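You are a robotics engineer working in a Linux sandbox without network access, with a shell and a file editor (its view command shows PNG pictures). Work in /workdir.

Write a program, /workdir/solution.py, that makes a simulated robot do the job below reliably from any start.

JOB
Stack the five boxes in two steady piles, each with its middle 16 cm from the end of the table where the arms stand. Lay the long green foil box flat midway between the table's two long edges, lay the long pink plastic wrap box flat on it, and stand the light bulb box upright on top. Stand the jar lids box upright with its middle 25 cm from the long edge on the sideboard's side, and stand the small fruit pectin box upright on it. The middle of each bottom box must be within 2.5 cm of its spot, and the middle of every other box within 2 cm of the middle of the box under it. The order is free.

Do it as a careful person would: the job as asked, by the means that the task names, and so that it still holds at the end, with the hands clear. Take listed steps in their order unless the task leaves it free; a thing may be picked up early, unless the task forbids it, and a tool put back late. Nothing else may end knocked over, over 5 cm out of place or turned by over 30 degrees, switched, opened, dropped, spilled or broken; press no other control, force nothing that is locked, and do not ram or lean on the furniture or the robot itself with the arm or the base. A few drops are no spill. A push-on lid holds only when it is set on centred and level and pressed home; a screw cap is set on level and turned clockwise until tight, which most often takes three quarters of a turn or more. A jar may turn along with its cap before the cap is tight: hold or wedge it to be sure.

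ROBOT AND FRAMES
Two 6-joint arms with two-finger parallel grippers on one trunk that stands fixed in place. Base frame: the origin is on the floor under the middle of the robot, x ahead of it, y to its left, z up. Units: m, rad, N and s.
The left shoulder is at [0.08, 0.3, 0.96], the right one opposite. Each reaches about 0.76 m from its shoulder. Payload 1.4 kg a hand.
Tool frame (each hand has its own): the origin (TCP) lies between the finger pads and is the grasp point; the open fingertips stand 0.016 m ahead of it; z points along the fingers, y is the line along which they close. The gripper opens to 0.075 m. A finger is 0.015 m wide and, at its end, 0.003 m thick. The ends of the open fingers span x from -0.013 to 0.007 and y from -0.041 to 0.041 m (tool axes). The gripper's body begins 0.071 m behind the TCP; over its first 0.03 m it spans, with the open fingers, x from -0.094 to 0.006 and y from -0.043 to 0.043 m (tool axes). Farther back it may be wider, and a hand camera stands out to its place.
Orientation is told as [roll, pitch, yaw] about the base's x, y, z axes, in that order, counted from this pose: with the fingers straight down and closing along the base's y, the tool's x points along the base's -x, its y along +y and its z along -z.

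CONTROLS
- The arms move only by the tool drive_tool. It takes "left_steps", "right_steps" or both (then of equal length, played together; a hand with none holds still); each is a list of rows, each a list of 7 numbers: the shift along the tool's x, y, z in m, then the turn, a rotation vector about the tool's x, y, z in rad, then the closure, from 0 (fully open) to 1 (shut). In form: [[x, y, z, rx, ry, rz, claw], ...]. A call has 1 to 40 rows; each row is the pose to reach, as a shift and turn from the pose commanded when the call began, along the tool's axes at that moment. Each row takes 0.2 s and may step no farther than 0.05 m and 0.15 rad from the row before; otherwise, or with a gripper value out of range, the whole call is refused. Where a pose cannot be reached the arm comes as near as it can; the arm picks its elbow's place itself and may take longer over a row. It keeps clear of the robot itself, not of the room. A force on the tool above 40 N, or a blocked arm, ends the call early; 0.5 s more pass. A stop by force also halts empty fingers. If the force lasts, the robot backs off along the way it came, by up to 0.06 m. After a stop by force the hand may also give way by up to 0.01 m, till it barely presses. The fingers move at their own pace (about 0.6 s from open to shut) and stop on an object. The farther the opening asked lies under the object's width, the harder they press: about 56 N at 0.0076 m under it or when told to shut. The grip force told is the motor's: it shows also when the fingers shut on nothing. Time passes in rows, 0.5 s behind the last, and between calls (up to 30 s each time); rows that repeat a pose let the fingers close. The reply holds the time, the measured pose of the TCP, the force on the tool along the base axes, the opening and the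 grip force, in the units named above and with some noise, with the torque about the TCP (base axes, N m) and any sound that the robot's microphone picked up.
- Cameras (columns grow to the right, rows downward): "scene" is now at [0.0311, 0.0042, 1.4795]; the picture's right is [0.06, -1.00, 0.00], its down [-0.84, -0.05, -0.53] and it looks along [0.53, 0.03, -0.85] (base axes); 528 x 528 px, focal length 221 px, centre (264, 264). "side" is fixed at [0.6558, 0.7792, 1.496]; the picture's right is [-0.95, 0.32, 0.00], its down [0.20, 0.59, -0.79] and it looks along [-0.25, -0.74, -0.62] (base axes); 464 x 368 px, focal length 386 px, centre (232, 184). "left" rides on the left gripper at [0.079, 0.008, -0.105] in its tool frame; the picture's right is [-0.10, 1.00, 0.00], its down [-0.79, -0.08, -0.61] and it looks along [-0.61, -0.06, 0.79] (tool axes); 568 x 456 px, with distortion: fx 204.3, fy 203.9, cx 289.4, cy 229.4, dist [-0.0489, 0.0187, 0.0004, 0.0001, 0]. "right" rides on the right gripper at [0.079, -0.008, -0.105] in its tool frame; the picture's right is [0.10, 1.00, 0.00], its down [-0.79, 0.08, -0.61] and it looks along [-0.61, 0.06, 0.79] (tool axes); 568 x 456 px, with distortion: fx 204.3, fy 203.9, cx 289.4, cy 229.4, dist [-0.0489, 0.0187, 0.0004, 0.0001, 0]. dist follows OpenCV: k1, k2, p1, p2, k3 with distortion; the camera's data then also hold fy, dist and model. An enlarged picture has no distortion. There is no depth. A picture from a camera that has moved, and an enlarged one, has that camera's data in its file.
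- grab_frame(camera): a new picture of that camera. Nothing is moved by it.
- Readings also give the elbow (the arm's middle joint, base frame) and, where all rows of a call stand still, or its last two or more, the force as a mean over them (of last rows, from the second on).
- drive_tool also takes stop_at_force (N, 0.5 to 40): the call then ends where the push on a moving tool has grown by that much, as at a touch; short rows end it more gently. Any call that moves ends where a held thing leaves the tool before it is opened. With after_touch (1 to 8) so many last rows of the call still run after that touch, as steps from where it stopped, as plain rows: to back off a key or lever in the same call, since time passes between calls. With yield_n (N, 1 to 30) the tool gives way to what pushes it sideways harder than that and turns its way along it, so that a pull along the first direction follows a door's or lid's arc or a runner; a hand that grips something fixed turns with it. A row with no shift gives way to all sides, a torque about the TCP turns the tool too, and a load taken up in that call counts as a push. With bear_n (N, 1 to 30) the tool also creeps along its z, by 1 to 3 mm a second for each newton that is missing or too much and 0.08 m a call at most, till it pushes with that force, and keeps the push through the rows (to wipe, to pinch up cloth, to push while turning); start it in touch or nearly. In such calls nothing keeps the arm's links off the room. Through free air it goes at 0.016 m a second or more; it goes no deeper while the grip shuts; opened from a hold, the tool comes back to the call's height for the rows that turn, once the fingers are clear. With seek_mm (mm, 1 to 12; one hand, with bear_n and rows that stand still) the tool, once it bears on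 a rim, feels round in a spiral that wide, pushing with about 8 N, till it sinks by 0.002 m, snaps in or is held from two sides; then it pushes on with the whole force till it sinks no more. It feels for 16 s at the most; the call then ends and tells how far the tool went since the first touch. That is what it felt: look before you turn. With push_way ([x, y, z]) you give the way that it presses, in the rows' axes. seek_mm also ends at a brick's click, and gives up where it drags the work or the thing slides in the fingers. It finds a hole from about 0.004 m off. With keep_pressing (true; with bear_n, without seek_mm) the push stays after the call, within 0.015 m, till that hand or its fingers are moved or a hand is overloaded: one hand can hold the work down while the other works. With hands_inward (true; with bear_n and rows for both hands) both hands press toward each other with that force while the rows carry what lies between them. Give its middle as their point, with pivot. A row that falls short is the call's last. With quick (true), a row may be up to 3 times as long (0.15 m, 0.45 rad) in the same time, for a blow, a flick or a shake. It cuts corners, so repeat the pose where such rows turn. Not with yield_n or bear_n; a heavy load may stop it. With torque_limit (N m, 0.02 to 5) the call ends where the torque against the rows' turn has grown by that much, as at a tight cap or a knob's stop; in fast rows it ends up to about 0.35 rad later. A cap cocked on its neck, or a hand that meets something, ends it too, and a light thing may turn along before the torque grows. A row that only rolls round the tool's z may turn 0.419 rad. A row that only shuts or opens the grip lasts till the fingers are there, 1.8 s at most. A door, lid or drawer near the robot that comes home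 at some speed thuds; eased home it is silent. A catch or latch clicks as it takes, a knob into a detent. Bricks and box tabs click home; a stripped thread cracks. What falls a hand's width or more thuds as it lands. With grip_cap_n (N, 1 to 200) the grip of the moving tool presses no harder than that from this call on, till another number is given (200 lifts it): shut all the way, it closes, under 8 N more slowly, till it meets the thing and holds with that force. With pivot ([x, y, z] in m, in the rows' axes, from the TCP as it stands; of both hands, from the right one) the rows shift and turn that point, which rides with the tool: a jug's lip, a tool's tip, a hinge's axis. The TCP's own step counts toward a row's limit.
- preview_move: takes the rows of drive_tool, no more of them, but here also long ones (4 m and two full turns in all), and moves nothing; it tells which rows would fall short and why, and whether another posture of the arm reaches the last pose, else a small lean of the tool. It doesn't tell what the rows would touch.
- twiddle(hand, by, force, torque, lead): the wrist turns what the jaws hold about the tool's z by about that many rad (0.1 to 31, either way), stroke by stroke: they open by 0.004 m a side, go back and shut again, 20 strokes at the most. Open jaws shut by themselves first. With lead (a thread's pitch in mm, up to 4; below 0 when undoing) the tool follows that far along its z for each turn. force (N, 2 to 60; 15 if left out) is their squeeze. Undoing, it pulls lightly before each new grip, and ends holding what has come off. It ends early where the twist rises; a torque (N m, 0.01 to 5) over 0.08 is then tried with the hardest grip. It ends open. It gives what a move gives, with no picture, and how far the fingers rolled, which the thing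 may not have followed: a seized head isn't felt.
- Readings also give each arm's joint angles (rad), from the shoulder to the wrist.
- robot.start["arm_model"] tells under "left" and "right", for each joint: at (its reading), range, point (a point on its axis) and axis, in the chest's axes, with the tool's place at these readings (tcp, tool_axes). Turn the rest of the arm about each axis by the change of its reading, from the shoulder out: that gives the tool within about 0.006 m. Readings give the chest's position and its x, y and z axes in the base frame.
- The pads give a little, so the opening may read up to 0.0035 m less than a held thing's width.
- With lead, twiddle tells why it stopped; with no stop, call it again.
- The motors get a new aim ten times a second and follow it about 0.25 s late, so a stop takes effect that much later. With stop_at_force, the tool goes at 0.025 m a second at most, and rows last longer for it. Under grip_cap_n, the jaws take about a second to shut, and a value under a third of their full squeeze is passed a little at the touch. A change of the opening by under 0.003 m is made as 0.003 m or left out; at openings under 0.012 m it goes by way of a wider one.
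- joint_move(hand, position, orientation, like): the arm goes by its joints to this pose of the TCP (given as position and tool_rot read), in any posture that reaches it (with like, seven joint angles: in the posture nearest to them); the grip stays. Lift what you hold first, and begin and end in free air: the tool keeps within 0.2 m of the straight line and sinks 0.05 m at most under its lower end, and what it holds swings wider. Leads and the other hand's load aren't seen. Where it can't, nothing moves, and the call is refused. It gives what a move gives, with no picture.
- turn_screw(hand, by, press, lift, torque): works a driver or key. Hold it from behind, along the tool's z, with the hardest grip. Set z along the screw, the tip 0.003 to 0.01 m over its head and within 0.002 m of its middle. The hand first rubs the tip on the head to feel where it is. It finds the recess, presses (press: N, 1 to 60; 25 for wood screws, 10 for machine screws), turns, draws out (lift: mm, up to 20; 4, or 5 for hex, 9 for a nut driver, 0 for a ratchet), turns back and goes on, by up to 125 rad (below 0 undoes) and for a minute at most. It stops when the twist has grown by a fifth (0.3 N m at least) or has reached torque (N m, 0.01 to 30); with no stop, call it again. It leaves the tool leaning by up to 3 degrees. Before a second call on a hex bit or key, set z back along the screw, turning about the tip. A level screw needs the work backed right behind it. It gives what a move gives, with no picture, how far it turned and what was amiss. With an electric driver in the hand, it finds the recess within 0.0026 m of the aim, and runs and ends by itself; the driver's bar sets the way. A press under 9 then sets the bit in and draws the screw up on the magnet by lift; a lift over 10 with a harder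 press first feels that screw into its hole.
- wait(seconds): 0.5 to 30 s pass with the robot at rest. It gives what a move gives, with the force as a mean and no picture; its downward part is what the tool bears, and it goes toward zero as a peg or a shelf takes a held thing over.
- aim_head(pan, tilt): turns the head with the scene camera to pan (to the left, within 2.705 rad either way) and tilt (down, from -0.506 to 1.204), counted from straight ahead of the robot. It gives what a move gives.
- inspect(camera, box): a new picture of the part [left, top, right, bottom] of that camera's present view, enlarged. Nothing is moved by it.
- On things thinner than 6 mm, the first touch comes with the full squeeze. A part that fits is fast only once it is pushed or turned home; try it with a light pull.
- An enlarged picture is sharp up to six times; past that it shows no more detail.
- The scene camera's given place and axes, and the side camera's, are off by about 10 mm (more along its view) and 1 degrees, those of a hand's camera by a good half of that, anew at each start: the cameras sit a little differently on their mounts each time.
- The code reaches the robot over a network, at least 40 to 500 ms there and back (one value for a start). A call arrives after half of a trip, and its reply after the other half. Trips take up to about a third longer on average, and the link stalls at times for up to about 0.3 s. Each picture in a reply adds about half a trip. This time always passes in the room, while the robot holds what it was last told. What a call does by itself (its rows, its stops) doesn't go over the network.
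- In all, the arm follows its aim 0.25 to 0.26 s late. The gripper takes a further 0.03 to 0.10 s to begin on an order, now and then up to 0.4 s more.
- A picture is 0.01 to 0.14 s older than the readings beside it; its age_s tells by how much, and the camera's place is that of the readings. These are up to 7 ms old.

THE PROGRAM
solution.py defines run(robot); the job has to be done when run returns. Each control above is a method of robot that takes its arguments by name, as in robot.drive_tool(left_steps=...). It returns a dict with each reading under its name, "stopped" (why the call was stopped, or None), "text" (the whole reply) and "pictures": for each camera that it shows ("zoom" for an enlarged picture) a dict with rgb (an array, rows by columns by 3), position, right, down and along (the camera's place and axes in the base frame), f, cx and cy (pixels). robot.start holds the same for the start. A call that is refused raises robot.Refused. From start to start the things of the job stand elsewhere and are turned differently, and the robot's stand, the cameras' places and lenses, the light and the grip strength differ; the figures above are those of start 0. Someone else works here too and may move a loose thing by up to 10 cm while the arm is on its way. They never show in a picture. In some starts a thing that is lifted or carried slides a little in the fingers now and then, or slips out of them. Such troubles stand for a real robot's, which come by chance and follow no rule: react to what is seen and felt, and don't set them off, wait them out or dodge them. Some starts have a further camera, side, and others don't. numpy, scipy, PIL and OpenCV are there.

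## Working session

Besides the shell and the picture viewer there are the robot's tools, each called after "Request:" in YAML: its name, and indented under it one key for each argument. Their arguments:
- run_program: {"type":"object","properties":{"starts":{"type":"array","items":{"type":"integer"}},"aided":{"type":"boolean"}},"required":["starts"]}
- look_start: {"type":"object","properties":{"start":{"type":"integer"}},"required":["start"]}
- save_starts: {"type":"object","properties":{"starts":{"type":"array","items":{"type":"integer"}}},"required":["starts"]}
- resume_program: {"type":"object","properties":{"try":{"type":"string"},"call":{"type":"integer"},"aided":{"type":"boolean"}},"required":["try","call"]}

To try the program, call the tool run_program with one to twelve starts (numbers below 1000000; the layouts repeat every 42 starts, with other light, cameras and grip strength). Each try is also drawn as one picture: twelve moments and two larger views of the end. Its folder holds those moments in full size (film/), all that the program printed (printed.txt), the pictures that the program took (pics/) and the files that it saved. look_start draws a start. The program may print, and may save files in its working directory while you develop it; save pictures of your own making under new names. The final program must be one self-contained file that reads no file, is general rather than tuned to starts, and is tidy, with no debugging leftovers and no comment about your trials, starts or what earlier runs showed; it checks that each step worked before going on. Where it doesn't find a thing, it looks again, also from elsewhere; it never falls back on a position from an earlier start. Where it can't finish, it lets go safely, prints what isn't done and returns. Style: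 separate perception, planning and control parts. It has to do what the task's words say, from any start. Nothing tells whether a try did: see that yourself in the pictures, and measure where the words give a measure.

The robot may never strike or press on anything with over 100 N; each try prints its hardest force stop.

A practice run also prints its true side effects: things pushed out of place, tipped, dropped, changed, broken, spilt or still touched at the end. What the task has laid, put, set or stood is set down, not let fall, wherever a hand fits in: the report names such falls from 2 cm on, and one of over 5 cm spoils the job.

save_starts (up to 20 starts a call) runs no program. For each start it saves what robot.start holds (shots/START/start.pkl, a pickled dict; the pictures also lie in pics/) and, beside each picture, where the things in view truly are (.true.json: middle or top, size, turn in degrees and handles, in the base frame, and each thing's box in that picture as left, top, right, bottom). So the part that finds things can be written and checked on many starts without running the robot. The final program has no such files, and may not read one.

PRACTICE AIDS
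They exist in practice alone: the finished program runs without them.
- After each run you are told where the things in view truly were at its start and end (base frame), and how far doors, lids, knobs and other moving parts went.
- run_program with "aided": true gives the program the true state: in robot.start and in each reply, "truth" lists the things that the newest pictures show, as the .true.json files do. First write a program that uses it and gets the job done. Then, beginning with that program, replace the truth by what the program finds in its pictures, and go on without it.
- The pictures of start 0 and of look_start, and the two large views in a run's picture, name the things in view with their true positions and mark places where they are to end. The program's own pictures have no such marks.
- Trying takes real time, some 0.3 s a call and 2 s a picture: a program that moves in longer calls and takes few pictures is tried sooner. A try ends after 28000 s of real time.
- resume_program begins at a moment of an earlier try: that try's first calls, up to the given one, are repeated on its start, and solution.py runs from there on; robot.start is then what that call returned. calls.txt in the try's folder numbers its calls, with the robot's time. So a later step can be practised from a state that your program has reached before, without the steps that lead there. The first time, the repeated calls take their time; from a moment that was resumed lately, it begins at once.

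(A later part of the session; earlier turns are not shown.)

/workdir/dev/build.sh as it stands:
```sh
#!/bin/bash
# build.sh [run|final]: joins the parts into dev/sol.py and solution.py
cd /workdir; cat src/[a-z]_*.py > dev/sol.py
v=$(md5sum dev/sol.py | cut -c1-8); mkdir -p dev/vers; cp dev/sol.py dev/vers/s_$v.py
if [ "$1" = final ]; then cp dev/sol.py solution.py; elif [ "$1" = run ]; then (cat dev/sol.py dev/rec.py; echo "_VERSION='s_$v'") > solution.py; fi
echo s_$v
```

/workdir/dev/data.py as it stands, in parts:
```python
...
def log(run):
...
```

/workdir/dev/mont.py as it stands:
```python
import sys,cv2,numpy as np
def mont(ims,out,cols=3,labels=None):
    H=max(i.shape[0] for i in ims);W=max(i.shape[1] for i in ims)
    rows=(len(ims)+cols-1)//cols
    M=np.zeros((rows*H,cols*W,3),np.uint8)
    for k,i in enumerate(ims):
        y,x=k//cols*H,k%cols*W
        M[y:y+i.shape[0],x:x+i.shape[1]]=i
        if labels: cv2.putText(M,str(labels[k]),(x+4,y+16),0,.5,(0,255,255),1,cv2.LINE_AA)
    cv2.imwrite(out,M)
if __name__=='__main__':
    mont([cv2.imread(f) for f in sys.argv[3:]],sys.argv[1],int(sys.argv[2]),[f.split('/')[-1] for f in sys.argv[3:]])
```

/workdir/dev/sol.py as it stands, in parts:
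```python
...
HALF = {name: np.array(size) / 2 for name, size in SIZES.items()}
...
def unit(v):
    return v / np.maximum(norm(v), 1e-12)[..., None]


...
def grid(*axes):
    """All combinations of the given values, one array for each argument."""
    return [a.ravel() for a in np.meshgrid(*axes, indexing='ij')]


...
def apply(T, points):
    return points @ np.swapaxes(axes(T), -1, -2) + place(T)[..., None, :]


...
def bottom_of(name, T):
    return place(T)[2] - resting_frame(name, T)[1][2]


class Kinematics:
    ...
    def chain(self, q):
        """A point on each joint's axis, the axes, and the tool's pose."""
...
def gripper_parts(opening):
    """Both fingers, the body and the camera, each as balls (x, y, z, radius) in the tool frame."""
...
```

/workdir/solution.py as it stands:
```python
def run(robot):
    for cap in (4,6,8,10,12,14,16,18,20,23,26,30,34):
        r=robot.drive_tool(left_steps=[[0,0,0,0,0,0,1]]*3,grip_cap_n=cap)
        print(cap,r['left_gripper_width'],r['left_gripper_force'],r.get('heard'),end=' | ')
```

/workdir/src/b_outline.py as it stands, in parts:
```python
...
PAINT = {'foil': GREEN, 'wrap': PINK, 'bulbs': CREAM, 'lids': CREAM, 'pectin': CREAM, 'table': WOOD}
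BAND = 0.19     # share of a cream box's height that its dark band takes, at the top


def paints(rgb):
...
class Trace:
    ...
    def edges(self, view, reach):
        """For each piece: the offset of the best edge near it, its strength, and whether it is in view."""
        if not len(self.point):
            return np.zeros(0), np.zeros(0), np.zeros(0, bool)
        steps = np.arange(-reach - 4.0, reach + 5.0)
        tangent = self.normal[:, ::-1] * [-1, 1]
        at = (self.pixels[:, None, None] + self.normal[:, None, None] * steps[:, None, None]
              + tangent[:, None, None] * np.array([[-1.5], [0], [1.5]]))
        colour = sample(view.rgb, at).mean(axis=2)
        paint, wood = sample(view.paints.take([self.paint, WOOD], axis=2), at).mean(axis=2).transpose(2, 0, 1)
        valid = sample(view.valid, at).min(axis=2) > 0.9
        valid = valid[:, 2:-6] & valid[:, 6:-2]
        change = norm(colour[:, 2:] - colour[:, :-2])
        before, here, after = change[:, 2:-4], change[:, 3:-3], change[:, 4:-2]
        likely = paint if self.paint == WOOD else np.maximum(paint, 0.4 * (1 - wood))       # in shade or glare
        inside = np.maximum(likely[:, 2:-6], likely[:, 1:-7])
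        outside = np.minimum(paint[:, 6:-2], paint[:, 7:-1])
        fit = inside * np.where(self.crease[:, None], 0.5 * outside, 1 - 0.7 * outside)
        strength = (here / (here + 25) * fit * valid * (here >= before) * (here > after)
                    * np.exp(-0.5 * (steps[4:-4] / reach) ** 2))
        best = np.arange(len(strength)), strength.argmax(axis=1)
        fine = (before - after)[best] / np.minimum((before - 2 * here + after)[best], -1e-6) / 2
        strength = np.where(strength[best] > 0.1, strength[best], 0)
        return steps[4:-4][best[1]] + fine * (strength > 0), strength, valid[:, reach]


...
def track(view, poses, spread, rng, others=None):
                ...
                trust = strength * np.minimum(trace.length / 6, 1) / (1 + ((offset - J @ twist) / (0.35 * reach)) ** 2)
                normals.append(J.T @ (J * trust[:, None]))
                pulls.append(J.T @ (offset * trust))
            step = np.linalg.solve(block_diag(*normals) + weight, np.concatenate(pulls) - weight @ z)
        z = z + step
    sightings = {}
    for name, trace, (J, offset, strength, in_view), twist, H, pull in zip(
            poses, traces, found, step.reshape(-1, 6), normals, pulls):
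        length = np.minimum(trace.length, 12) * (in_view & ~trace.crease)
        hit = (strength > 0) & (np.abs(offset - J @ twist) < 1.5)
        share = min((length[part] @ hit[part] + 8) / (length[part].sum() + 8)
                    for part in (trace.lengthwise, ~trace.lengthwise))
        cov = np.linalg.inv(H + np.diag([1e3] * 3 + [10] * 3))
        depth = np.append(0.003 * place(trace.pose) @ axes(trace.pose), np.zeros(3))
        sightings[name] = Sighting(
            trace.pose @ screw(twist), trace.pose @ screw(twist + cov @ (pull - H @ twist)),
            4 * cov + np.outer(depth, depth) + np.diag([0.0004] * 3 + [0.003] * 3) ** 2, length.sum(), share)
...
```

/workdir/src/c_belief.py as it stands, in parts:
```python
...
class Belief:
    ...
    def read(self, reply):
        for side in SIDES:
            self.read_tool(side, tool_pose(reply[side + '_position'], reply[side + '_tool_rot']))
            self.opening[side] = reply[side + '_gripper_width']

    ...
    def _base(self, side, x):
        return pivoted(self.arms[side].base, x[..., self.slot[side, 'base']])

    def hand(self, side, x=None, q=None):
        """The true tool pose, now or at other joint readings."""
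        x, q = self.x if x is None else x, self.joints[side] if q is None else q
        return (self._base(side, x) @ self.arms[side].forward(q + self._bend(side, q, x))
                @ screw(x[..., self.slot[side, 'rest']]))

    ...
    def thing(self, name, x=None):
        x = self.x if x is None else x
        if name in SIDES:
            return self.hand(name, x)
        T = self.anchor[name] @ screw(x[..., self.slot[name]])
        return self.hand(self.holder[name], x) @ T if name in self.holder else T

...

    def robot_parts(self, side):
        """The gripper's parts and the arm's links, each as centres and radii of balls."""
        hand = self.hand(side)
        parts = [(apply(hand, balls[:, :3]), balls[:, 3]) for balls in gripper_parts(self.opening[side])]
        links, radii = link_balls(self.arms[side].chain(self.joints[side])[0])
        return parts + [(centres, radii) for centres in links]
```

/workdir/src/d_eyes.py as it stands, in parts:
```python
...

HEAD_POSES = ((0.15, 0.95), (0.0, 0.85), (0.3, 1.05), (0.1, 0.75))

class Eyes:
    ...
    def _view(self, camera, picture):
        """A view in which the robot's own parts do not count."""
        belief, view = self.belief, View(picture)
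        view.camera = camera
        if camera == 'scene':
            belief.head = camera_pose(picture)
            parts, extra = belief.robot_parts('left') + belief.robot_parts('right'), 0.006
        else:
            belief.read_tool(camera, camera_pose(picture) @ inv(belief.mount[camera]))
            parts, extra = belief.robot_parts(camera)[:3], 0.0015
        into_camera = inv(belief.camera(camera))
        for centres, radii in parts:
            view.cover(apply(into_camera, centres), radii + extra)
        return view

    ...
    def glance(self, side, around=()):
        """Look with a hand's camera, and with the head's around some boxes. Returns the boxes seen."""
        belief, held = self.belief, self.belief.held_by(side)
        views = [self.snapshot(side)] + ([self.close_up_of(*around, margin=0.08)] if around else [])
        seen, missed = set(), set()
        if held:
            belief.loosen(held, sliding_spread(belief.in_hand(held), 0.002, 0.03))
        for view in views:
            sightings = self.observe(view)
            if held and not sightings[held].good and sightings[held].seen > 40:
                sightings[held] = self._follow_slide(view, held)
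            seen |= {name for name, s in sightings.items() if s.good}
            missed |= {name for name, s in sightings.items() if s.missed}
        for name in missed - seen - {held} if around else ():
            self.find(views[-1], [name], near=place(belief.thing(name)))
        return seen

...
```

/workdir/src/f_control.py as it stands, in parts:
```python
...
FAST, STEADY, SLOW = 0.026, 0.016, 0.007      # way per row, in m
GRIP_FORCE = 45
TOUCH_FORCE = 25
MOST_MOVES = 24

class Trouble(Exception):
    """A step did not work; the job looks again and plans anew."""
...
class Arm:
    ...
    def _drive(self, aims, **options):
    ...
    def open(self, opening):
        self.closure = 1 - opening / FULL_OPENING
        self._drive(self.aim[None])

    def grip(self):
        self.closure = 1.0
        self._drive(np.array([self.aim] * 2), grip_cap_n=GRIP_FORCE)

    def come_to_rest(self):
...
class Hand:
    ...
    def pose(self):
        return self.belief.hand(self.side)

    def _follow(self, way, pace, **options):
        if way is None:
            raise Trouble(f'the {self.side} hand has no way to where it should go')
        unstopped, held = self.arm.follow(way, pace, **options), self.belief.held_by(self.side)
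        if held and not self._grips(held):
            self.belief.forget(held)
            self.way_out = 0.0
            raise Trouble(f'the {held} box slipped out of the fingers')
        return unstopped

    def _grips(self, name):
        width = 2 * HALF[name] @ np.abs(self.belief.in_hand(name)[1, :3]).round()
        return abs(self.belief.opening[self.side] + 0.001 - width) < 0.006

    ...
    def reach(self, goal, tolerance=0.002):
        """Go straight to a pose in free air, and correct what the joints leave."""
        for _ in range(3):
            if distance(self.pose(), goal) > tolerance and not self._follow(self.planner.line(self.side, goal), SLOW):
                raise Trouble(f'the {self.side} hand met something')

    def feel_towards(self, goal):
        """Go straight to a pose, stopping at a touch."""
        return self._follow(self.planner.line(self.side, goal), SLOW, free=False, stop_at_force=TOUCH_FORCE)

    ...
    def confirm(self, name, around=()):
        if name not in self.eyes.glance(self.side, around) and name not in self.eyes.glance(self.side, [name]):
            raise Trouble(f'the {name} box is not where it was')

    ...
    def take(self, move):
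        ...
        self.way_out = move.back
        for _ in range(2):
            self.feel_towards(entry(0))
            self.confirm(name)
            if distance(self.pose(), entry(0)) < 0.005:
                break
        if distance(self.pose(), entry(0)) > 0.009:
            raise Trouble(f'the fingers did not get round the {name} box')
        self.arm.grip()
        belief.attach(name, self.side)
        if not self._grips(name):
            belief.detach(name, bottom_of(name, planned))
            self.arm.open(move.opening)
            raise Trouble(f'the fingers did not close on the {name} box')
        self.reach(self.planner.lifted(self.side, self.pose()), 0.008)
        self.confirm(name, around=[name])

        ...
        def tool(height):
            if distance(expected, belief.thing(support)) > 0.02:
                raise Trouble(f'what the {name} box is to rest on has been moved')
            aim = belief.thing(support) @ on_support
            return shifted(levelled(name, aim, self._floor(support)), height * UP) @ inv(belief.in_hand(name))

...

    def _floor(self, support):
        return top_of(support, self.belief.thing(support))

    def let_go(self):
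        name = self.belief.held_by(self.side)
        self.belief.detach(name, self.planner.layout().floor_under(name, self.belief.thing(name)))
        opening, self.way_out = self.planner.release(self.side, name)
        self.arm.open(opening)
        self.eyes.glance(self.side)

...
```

View /workdir/v/m.png

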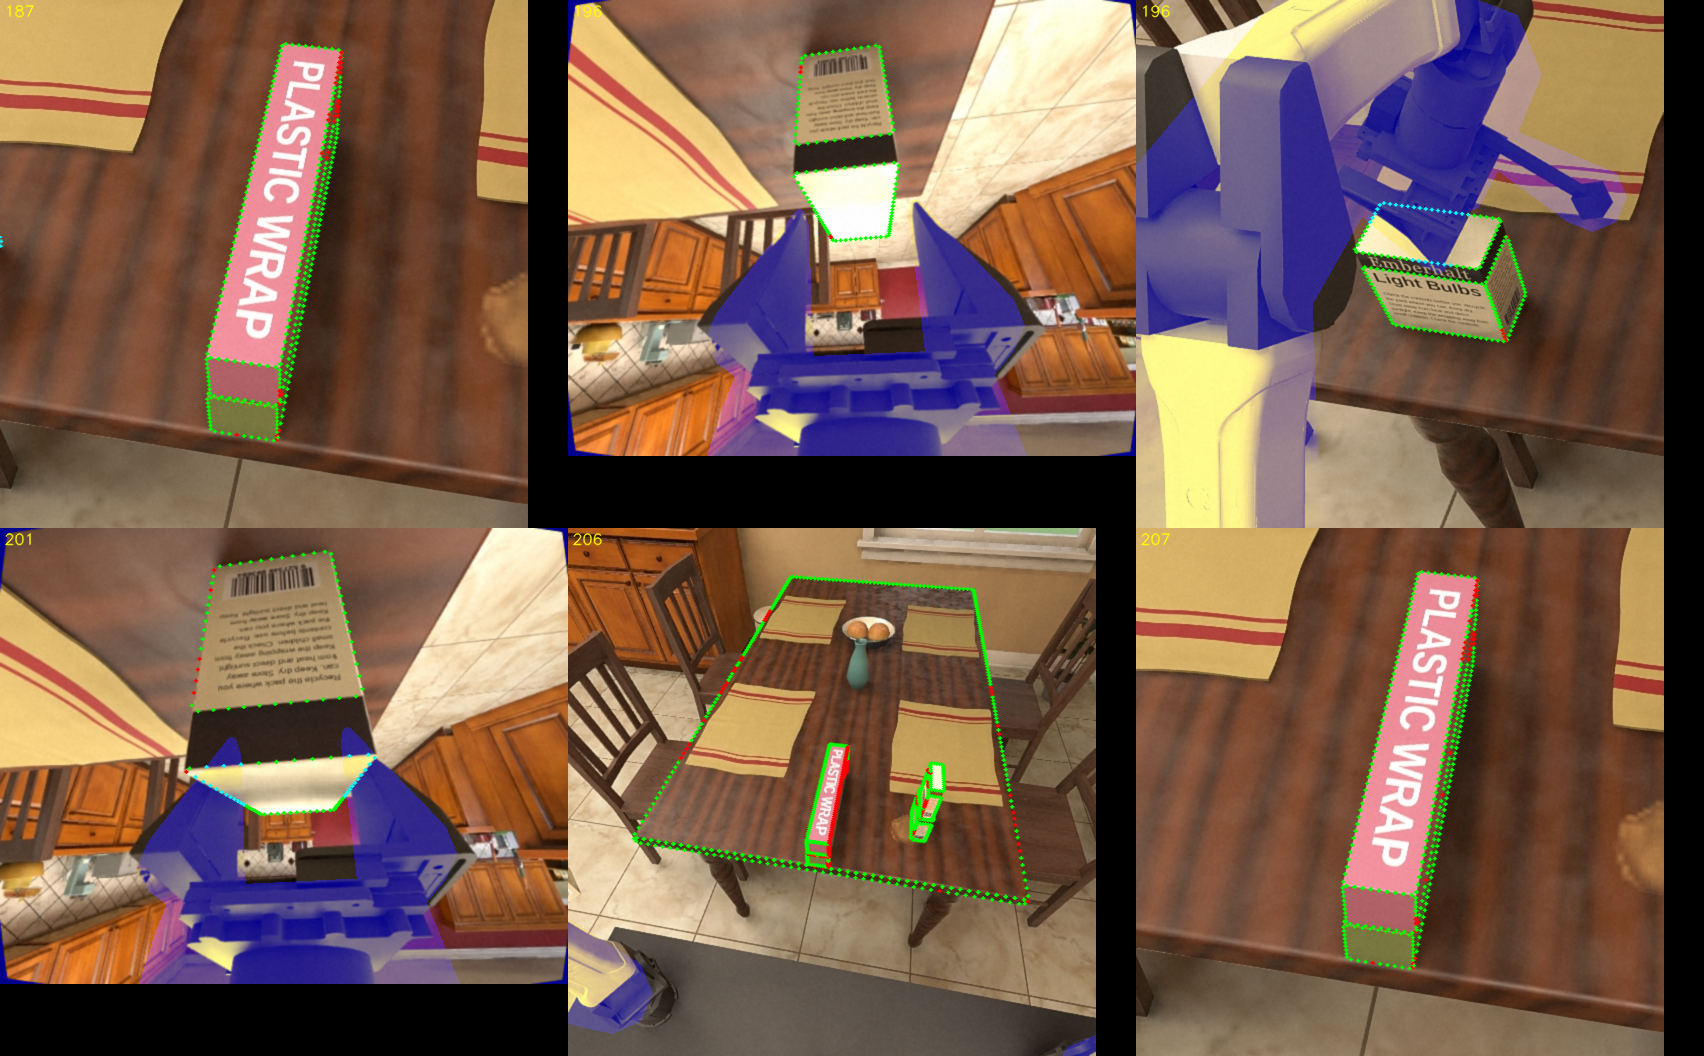

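```bash
cd /workdir; cat > dev/ed.py <<'E'
def sub(f,old,new,count=1):
    p='/workdir/src/'+f; s=open(p).read()
    assert old in s,('NOT FOUND',f,old[:60]); open(p,'w').write(s.replace(old,new,count))
def between(f,a,b,new):
    p='/workdir/src/'+f; s=open(p).read(); i=s.index(a); j=s.index(b,i) if b else len(s); open(p,'w').write(s[:i]+new+s[j:])
E
cd dev; python - <<'E'
from ed import *
between('c_belief.py','    def robot_parts',None,'''    def robot_parts(self, side):
        """Convex parts of the gripper and the arm, each as centres and radii of balls."""
        hand, (points, directions, _) = self.hand(side), self.arms[side].chain(self.joints[side])
        parts = [(apply(hand, balls[:, :3]), balls[:, 3]) for balls in gripper_parts(self.opening[side])]
        knee = points[2] + 0.06 * unit(np.cross(points[3] - points[2], directions[2]))
        links = (points[1], points[2]), (points[2], knee, points[3]), (points[3], points[4])
        return parts + [(apply(self._base(side, self.x), np.array(link)), np.full(len(link), 0.055)) for link in links]
''')
sub('d_eyes.py','''            parts, extra = belief.robot_parts(camera)[:3], 0.0015
''','''            rack = apply(belief.hand(camera), RACK), np.full(len(RACK), 0.004)
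            parts, extra = belief.robot_parts(camera)[:3] + [rack], 0.0015
''')
sub('d_eyes.py','''HEAD_POSES =''','''RACK = np.stack(grid((0.004,), (-0.03, 0.03), (-0.07, -0.085)), axis=1)      # what drives the fingers
HEAD_POSES =''')
sub('d_eyes.py','''        for name in missed - seen - {held} if around else ():''','''        for name in sorted(missed - seen - {held}) if around else ():''')
sub('b_outline.py','''        """For each piece: the offset of the best edge near it, its strength, and whether it is in view."""''','''        """For each piece: the offset of the best edge near it, its strength, and how well it is in view."""''')
sub('b_outline.py','np.zeros(0), np.zeros(0), np.zeros(0, bool)','np.zeros(0), np.zeros(0), np.zeros(0)')
sub('b_outline.py','''        return steps[4:-4][best[1]] + fine * (strength > 0), strength, valid[:, reach]
''','''        in_shade = (strength == 0) & (colour[:, reach + 2:reach + 7].max(axis=(1, 2)) < SHADE)
        return steps[4:-4][best[1]] + fine * (strength > 0), strength, valid[:, reach] * np.where(in_shade, 0.25, 1)
''')
sub('b_outline.py','(in_view & ~trace.crease)','in_view * ~trace.crease')
sub('b_outline.py','''at the top
''','''at the top
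SHADE = 75      # brightness under which an edge may well not show
''')
sub('f_control.py','''GRIP_FORCE = 45
''','''GRIP_FORCE = {'foil': 35, 'wrap': 35, 'lids': 22, 'pectin': 18, 'bulbs': 12}
''')
sub('f_control.py','''    def grip(self):
        self.closure = 1.0
        self._drive(np.array([self.aim] * 2), grip_cap_n=GRIP_FORCE)
''','''    def grip(self, force):
        """Meet a thing softly, then squeeze."""
        self.closure = 1.0
        for cap in (7, force):
            self._drive(np.array([self.aim] * 3), grip_cap_n=cap)
''')
sub('f_control.py','self.arm.grip()','self.arm.grip(GRIP_FORCE[name])')
sub('f_control.py','''        if held and not self._grips(held):
''','''        if held and self.belief.opening[self.side] < HALF[held].min():
''')
between('f_control.py','''        for _ in range(3):
            self.feel_towards(tool(-0.003))''','    def _floor','''        for attempt in range(4):
            before = self.pose()[2, 3]
            self.feel_towards(tool(-0.005))
            stalled = attempt and before - self.pose()[2, 3] < 0.001
            self.confirm(name, around)
            if bottom_of(name, belief.thing(name)) - self._floor(support) < (0.012 if stalled else 0.002):
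                return self.let_go()
        raise Trouble(f'the {name} box does not come down')

''')
sub('f_control.py','MOST_MOVES = 24','MOST_MOVES = 12')
E
cd ..; dev/build.sh run
```

```text
s_34b8aed9
```

Request:
run_program:
  starts: [0,1,4,5,6,7,8,9]
  aided: true

```text
start 0: the program ran to its end; ended at 419 s after 240 calls; force stops 0; side effects: none; picture: runs/011_start0/film.png
truly, at the start (base frame, m): box of aluminum foil middle [0.558, -0.115, 0.787], turned 90.0 degrees; dining table top [1.25, 0.1, 0.76], turned 90.0 degrees; box of plastic wrap middle [0.628, 0.208, 0.785], turned 90.0 degrees; box of light bulbs middle [0.514, 0.392, 0.817], turned 90.0 degrees; box of jar lids middle [0.483, -0.262, 0.805], turned 90.0 degrees; box of fruit pectin middle [0.554, -0.229, 0.81], turned 180.0 degrees
truly, at the end (base frame, m): box of aluminum foil middle [0.56, 0.103, 0.785], turned 90.0 degrees; box of plastic wrap middle [0.56, 0.104, 0.835], turned 90.0 degrees; box of light bulbs middle [0.562, 0.104, 0.917], turned 1.0 degrees; box of jar lids middle [0.56, -0.13, 0.805], turned 180.0 degrees; box of fruit pectin middle [0.56, -0.13, 0.9], turned -180.0 degrees
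Planning anew: the fingers did not get round the wrap box.
Both piles stand.
[dev] real 519s cpu 62s sim 418s calls 240 pics 106

start 1: the program ran to its end; ended at 364 s after 215 calls; force stops 0; side effects: none; picture: runs/011_start1/film.png
truly, at the start (base frame, m): box of aluminum foil middle [0.495, -0.021, 0.785], turned 91.0 degrees; box of plastic wrap middle [0.507, 0.175, 0.785], turned 90.0 degrees; box of light bulbs middle [0.489, 0.409, 0.817], turned 90.0 degrees; box of jar lids middle [0.559, -0.187, 0.805], turned 90.0 degrees; box of fruit pectin middle [0.439, -0.218, 0.81], turned 180.0 degrees
truly, at the end (base frame, m): box of aluminum foil middle [0.51, 0.099, 0.785], turned 90.0 degrees; box of plastic wrap middle [0.511, 0.098, 0.835], turned 90.0 degrees; box of light bulbs middle [0.512, 0.097, 0.917], turned 0.0 degrees; box of jar lids middle [0.511, -0.129, 0.805], turned 0.0 degrees; box of fruit pectin middle [0.51, -0.129, 0.9], turned -179.0 degrees
Both piles stand.
[dev] real 450s cpu 56s sim 363s calls 215 pics 98

start 4: the program ran to its end; ended at 470 s after 272 calls; force stops 0; side effects: none; picture: runs/011_start4/film.png
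truly, at the start (base frame, m): box of aluminum foil middle [0.672, 0.08, 0.785], turned 90.0 degrees; dining table top [1.25, 0.15, 0.76], turned 90.0 degrees; box of plastic wrap middle [0.668, 0.216, 0.785], turned 90.0 degrees; box of light bulbs middle [0.525, 0.524, 0.817], turned 90.0 degrees; box of jar lids middle [0.555, -0.2, 0.805], turned 90.0 degrees; box of fruit pectin middle [0.445, -0.205, 0.81], turned 180.0 degrees
truly, at the end (base frame, m): box of aluminum foil middle [0.56, 0.15, 0.785], turned 90.0 degrees; dining table top [1.25, 0.15, 0.76], turned 90.0 degrees; box of plastic wrap middle [0.562, 0.151, 0.835], turned 90.0 degrees; box of light bulbs middle [0.564, 0.152, 0.917], turned 1.0 degrees; box of jar lids middle [0.558, -0.08, 0.805], turned 1.0 degrees; box of fruit pectin middle [0.557, -0.08, 0.9], turned -179.0 degrees
Planning anew: the wrap box has been moved.
Both piles stand.
[dev] real 587s cpu 72s sim 469s calls 272 pics 122

start 5: the program ran to its end; ended at 438 s after 224 calls; force stops 0; side effects: none; picture: runs/011_start5/film.png
truly, at the start (base frame, m): box of aluminum foil middle [0.563, -0.099, 0.787], turned 91.0 degrees; box of plastic wrap middle [0.582, 0.137, 0.785], turned 90.0 degrees; box of light bulbs middle [0.509, 0.346, 0.817], turned 90.0 degrees; box of jar lids middle [0.618, -0.355, 0.805], turned 90.0 degrees; box of fruit pectin middle [0.467, -0.298, 0.81], turned 180.0 degrees
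truly, at the end (base frame, m): box of aluminum foil middle [0.56, 0.052, 0.785], turned 90.0 degrees; box of plastic wrap middle [0.559, 0.052, 0.835], turned 90.0 degrees; box of light bulbs middle [0.56, 0.054, 0.917], turned 0.0 degrees; box of jar lids middle [0.56, -0.177, 0.805], turned -180.0 degrees; box of fruit pectin middle [0.56, -0.174, 0.9], turned -180.0 degrees
Both piles stand.
[dev] real 506s cpu 61s sim 436s calls 224 pics 104

start 6: the program ran to its end; ended at 458 s after 263 calls; force stops 0; side effects: none; picture: runs/011_start6/film.png
truly, at the start (base frame, m): box of aluminum foil middle [0.547, 0.008, 0.785], turned 90.0 degrees; box of plastic wrap middle [0.554, 0.166, 0.785], turned 90.0 degrees; box of light bulbs middle [0.419, 0.441, 0.817], turned 90.0 degrees; box of jar lids middle [0.44, -0.307, 0.805], turned 90.0 degrees; box of fruit pectin middle [0.504, -0.207, 0.81], turned 180.0 degrees
truly, at the end (base frame, m): box of aluminum foil middle [0.511, 0.099, 0.785], turned 90.0 degrees; box of plastic wrap middle [0.511, 0.099, 0.835], turned 90.0 degrees; box of light bulbs middle [0.509, 0.097, 0.917], turned 0.0 degrees; box of jar lids middle [0.513, -0.129, 0.805], turned 0.0 degrees; box of fruit pectin middle [0.514, -0.128, 0.9], turned -179.0 degrees
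The right fingers were not made out; their camera is taken to sit as it is said to.
Both piles stand.
[dev] real 555s cpu 67s sim 457s calls 263 pics 115

start 7: the program ran to its end; ended at 701 s after 407 calls; force stops 0; side effects: none; picture: runs/011_start7/film.png
truly, at the start (base frame, m): box of aluminum foil middle [0.639, 0.007, 0.787], turned 94.0 degrees; dining table top [1.25, 0.15, 0.76], turned 90.0 degrees; box of plastic wrap middle [0.569, 0.127, 0.785], turned 90.0 degrees; box of light bulbs middle [0.499, 0.409, 0.817], turned 90.0 degrees; box of jar lids middle [0.517, -0.248, 0.805], turned 90.0 degrees; box of fruit pectin middle [0.446, -0.078, 0.81], turned 180.0 degrees
truly, at the end (base frame, m): box of aluminum foil middle [0.56, 0.149, 0.785], turned 90.0 degrees; box of plastic wrap middle [0.562, 0.149, 0.835], turned -88.0 degrees; box of light bulbs middle [0.563, 0.146, 0.917], turned 0.0 degrees; box of jar lids middle [0.561, -0.079, 0.805], turned 0.0 degrees; box of fruit pectin middle [0.561, -0.079, 0.9], turned -179.0 degrees
Planning anew: the right hand has no way to where it should go.
Planning anew: the left hand has no way to where it should go.
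Setting aside: the left hand has no way to where it should go.
Setting aside: the left hand has no way to where it should go.
Setting aside: the left hand has no way to where it should go.
Setting aside: the left hand has no way to where it should go.
Setting aside: the left hand has no way to where it should go.
Setting aside: the left hand has no way to where it should go.
Setting aside: the left hand has no way to where it should go.
Setting aside: the left hand has no way to where it should go.
Setting aside: the left hand has no way to where it should go.
Setting aside: the left hand has no way to where it should go.
Setting aside: the left hand has no way to where it should go.
Both piles stand.
[dev] real 841s cpu 128s sim 701s calls 407 pics 181

start 8: the program ran to its end; ended at 469 s after 249 calls; force stops 0; side effects: none; picture: runs/011_start8/film.png
truly, at the start (base frame, m): box of aluminum foil middle [0.583, -0.104, 0.788], turned 90.0 degrees; box of plastic wrap middle [0.609, 0.14, 0.785], turned 90.0 degrees; box of light bulbs middle [0.429, 0.422, 0.817], turned 90.0 degrees; box of jar lids middle [0.45, -0.248, 0.805], turned 90.0 degrees; box of fruit pectin middle [0.38, -0.174, 0.81], turned 180.0 degrees
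truly, at the end (base frame, m): box of aluminum foil middle [0.509, 0.097, 0.785], turned 90.0 degrees; box of plastic wrap middle [0.51, 0.097, 0.835], turned 90.0 degrees; box of light bulbs middle [0.508, 0.097, 0.917], turned 0.0 degrees; box of jar lids middle [0.508, -0.131, 0.805], turned 180.0 degrees; box of fruit pectin middle [0.508, -0.133, 0.9], turned 180.0 degrees
Both piles stand.
[dev] real 558s cpu 63s sim 467s calls 249 pics 109

start 9: the program ran to its end; ended at 617 s after 369 calls; force stops 0; side effects: none; picture: runs/011_start9/film.png
truly, at the start (base frame, m): box of aluminum foil middle [0.528, 0.037, 0.785], turned 90.0 degrees; box of plastic wrap middle [0.634, 0.152, 0.785], turned 90.0 degrees; box of light bulbs middle [0.613, 0.536, 0.817], turned 90.0 degrees; box of jar lids middle [0.607, -0.254, 0.805], turned 90.0 degrees; box of fruit pectin middle [0.473, -0.191, 0.81], turned 180.0 degrees
truly, at the end (base frame, m): box of aluminum foil middle [0.558, 0.15, 0.785], turned 90.0 degrees; box of plastic wrap middle [0.558, 0.149, 0.835], turned 90.0 degrees; box of light bulbs middle [0.562, 0.147, 0.917], turned 0.0 degrees; box of jar lids middle [0.562, -0.079, 0.805], turned 0.0 degrees; box of fruit pectin middle [0.561, -0.079, 0.9], turned -179.0 degrees
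Planning anew: the right hand has no way to where it should go.
Planning anew: the bulbs box is not where it was.
Setting aside: the bulbs box is not where it was.
Setting aside: the bulbs box is not where it was.
Setting aside: the bulbs box is not where it was.
Setting aside: the bulbs box is not where it was.
Both piles stand.
[dev] real 760s cpu 113s sim 616s calls 369 pics 173
```

```bash
cd /workdir/dev; export OMP_NUM_THREADS=1 OPENBLAS_NUM_THREADS=1; for s in 0 7 9 4 6; do (python replay.py 011_start$s > /tmp/r$s.txt &) ; [ $s = 7 -o $s = 4 ] && sleep 100; done; sleep 60; grep -B12 -A3 "Planning anew" /tmp/r0.txt; echo; grep -B8 -A3 "Planning anew" /tmp/r7.txt
```

```text
69 s b464/98 w287/96 f*98/87[ 11. -14.  -0.]t1/0
71 r b99/84 w292/93 f372/98
76 s t1205/84 l258/100 b323/91 w237/90 p171/91 f159/100
77 s w761/77 f818/96
== 77 wrap left tilt 25 off 0 open 70 cost 0.4 from [642. 192. 784.] to [571.  89. 834.]
81 l b193/40[ 18. -13.   0.]t1/0 w488/100 f485/100
84 l b85/83 w503/100 f431/100
84 s b116/61 w234/97 f606/91
85 feel miss [ 4. -1.  5.] 0.7deg F [-0. -1.  0.]
86 l w364/91 f386/94
87 feel miss [-3.  1. -8.] 0.8deg F [ 6. -1. -1.]
88 l w332/83 f355/96
Planning anew: the fingers did not get round the wrap box.
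93 s t1208/81 l258/100 b323/90 w237/88 p171/87 f159/100
94 s b550/100 w815/82 f786/93
== 94 wrap left tilt 25 off 0 open 75 cost 0.4 from [641. 192. 784.] to [571.  89. 834.]

203 r p370/100 f257/89 w408/94 l75/100
203 s p73/100 f284/80 w267/72
205 feel miss [1. 2. 3.] 0.7deg F [-3. -2.  2.]
206 r p514/98 f225/99 w329/94
207 feel miss [1. 2. 2.] 0.6deg F [-2.  0.  2.]
208 r p514/100 f221/91 w323/85
213 r f238/100 w404/91 p*378/62[-6. -1. 11.]t1/10
213 s f284/59 w303/91 p*89/37[-6. -1. 11.]t1/10
Planning anew: the right hand has no way to where it should go.
216 r f255/94 w422/93 p*380/100[-3. -1. -2.]t1/0
216 s f280/70 w320/83 p*147/100[-3. -1. -2.]t1/0
218 r f239/98 w419/86 p*379/100[-3. -1. -2.]t0/0
--
275 s b636/100 w81/100
277 feel miss [1. 2. 1.] 0.3deg F [ 4. -1.  1.]
278 l b761/78
284 l b*738/79[-2. -1. -2.]t1/0
284 s w57/100 b*462/100[-2. -1. -3.]t0/0
287 l w42/64 l426/86 p349/54[-6.  0. -1.]t0/0 b*727/11[-7. -2. 23.]t0/8
287 s f247/7[-2. -1. -2.]t0/0 w339/67 l335/90 p397/84 b*210/97[-2. -1. -3.]t9/8
287 find scene ['foil'] () ['near'] -> {}
Planning anew: the left hand has no way to where it should go.
Setting aside: the left hand has no way to where it should go.
Setting aside: the left hand has no way to where it should go.
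Setting aside: the left hand has no way to where it should go.
```

```bash
cd /workdir/dev; export OMP_NUM_THREADS=1 OPENBLAS_NUM_THREADS=1; awk '$1+0>=196 && $1+0<=236 || /^==/' /tmp/r7.txt | head -50; echo; awk '$1+0>=284 && $1+0<=312' /tmp/r7.txt; python - <<'E'
import data,numpy as np
L=data.log('011_start7')
for i in list(range(208,219))+list(range(279,292)):
    n,kw,r=L[i]; h='right' if i<250 else 'left'; nm='pectin' if i<250 else 'bulbs'
    print(i,n,r.get('t'),len(kw.get(h+'_steps',[])),r.get(h+'_position'),r.get(h+'_tool_rot'),r.get(h+'_gripper_width'),r.get(h+'_gripper_force'),[(t['centre'],t['yaw'],t['tilt']) for t in r.get('truth',[]) if nm in t['name']] if r['pictures'] else '')
E
python replay.py 011_start7 1000 290 -i 208,213,284,287 >/dev/null
```

```text
== 38 wrap left tilt 20 off 0 open 75 cost 0.2 from [566. 126. 785.] to [507. 269. 785.]
== 81 foil left tilt 35 off -50 open 70 cost 2.9 from [636.   6. 786.] to [557. 148. 785.]
== 121 wrap left tilt 20 off 0 open 70 cost 0.3 from [509. 270. 783.] to [558. 148. 833.]
== 156 lids right tilt 20 off -12 open 65 cost 1.5 from [ 514. -249.  804.] to [557. -82. 805.]
== 195 pectin right tilt 35 off 0 open 58 cost 0.8 from [443. -79. 808.] to [559. -80. 897.]
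199 r p308/97 b95/100 f244/92 w442/94 l129/91
203 r p370/100 f257/89 w408/94 l75/100
203 s p73/100 f284/80 w267/72
205 feel miss [1. 2. 3.] 0.7deg F [-3. -2.  2.]
206 r p514/98 f225/99 w329/94
207 feel miss [1. 2. 2.] 0.6deg F [-2.  0.  2.]
208 r p514/100 f221/91 w323/85
213 r f238/100 w404/91 p*378/62[-6. -1. 11.]t1/10
213 s f284/59 w303/91 p*89/37[-6. -1. 11.]t1/10
216 r f255/94 w422/93 p*380/100[-3. -1. -2.]t1/0
216 s f280/70 w320/83 p*147/100[-3. -1. -2.]t1/0
218 r f239/98 w419/86 p*379/100[-3. -1. -2.]t0/0
219 feel miss [0. 0. 8.] 0.3deg F [-0. -0.  6.] gap 2.5
221 r f252/95 w406/81 l76/93 p*386/96[-3. -1. -3.]t0/0
221 s f294/65 w280/98 p*131/91[-3. -1. -2.]t0/0
222 feel miss [ 1. -0.  8.] 0.5deg F [-1. -0.  4.] gap 2.6
224 r f254/97 w408/81 l76/100 p*379/100[-3. -1. -3.]t0/0
224 s f297/80 w280/86 p*137/100[-3. -1. -3.]t0/0
226 r f229/99 w339/97 l104/93 p507/91
231 s t1201/75 b333/90 f141/76 w267/68 l185/94 p210/96
232 s b190/100 f446/91 w852/95
233 s l698/98 p794/97
== 233 pectin right tilt 35 off 0 open 58 cost 0.8 from [445. -78. 807.] to [558. -80. 897.]
== 269 bulbs left tilt 30 off 0 open 75 cost 1.1 from [496. 407. 816.] to [558. 148. 915.]
== 299 bulbs left tilt 25 off 0 open 75 cost 0.8 from [569. 152. 865.] to [487. 269. 818.]
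== 334 wrap left tilt 25 off 0 open 64 cost 0.9 from [562.  74. 783.] to [557. 148. 833.]
== 373 bulbs left tilt 30 off 0 open 75 cost 0.9 from [490. 269. 815.] to [559. 147. 916.]

284 l b*738/79[-2. -1. -2.]t1/0
284 s w57/100 b*462/100[-2. -1. -3.]t0/0
287 l w42/64 l426/86 p349/54[-6.  0. -1.]t0/0 b*727/11[-7. -2. 23.]t0/8
287 s f247/7[-2. -1. -2.]t0/0 w339/67 l335/90 p397/84 b*210/97[-2. -1. -3.]t9/8
287 find scene ['foil'] () ['near'] -> {}
288 feel miss [-2. -1. -7.] 1.0deg F [ 7. -3.  0.] gap -9.9
290 l w42/64 l456/89 p355/72 b731/14[-12.  -4.  48.]t0/0
295 s t1206/75 f146/58 w139/63 l176/93 p208/84 b332/43[-12.  -4.  48.]t0/0
296 s f284/48[-2.  1. -2.]t0/0 w421/49[-6. 73. 47.]t0/90 b1051/23[-12.  -4.  48.]t0/0
297 s f272/52[-2.  1. -2.]t0/0 w409/49[-6. 73. 47.]t0/90 b1026/27[-12.  -4.  48.]t0/0
298 s f161/66 w295/12[-6. 73. 47.]t0/90 b1217/23[-12.  -4.  48.]t0/0
298 find scene ['wrap', 'bulbs'] (False,) [] -> {'bulbs': array([569., 151., 865.]), 'wrap': array([560.,  74., 785.])}
299 s f437/83 l556/98 p571/95 w508/100 b992/98
302 l f111/100 l440/98 p577/89 w311/98 b550/100
305 l f94/100 l519/100 p456/88 w296/90 b675/100
305 s f341/88 l300/94 p86/69 w410/100 b382/97
307 feel miss [ 0. -2.  1.] 0.4deg F [-4.  1.  0.]
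308 l f60/100 l372/93 p195/28[-4.  0. -2.]t0/0 w210/90 b762/98
208 grab_frame None 0 None None None None [([0.446, -0.078, 0.81], 180.0, 0)]
209 drive_tool 364.1 3 [0.4493, -0.0803, 0.8284] [-0.033, -0.593, 0.042] 0.0276 9.8 
210 drive_tool 365.3 3 [0.4495, -0.0806, 0.8284] [-0.033, -0.593, 0.042] 0.0274 16.4 
211 drive_tool 367.5 8 [0.4482, -0.0817, 0.8501] [-0.039, -0.581, 0.043] 0.0274 16.0 
212 grab_frame None 0 None None None None [([0.447, -0.077, 0.817], 180.0, 10)]
213 inspect None 0 None None None None [([0.447, -0.077, 0.817], 180.0, 10)]
214 drive_tool 371.9 5 [0.4542, -0.0816, 0.8648] [-0.031, -0.41, 0.038] 0.0274 15.6 
215 grab_frame None 0 None None None None [([0.448, -0.077, 0.831], 180.0, 0)]
216 inspect None 0 None None None None [([0.448, -0.077, 0.831], 180.0, 0)]
217 drive_tool 374.6 5 [0.4532, -0.0823, 0.8536] [-0.03, -0.396, 0.044] 0.0274 15.4 
218 grab_frame None 0 None None None None [([0.447, -0.078, 0.82], -180.0, 0)]
279 drive_tool 471.9 3 [0.494, 0.4082, 0.8434] [0.058, -0.527, 1.482] 0.0614 5.6 
280 drive_tool 473.1 3 [0.4941, 0.408, 0.8434] [0.056, -0.527, 1.482] 0.0607 13.2 
281 drive_tool 475.2 7 [0.4906, 0.4071, 0.8613] [0.08, -0.522, 1.466] 0.0607 12.4 
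282 drive_tool 476.7 4 [0.4928, 0.4078, 0.8684] [0.063, -0.525, 1.49] 0.0607 12.3 
283 grab_frame None 0 None None None None [([0.496, 0.409, 0.842], 91.0, 0)]
284 inspect None 0 None None None None [([0.496, 0.409, 0.842], 91.0, 0)]
285 drive_tool 484.7 30 [0.5625, 0.1502, 0.9719] [0.042, -0.513, -0.087] 0.0612 7.9 
286 grab_frame None 0 None None None None [([0.565, 0.151, 0.92], 0.0, 8)]
287 inspect None 0 None None None None [([0.565, 0.151, 0.92], 0.0, 8)]
288 drive_tool 516.6 4 [0.5603, 0.1494, 0.9598] [0.043, -0.499, -0.096] 0.0612 8.3 
289 drive_tool 517.6 1 [0.5618, 0.1483, 0.9638] [0.04, -0.513, -0.095] 0.075 0.0 
290 grab_frame None 0 None None None None [([0.572, 0.153, 0.867], -2.0, 0)]
291 drive_tool 521.0 11 [0.5373, 0.1499, 1.0123] [0.031, -0.53, -0.094] 0.075 0.0 
```

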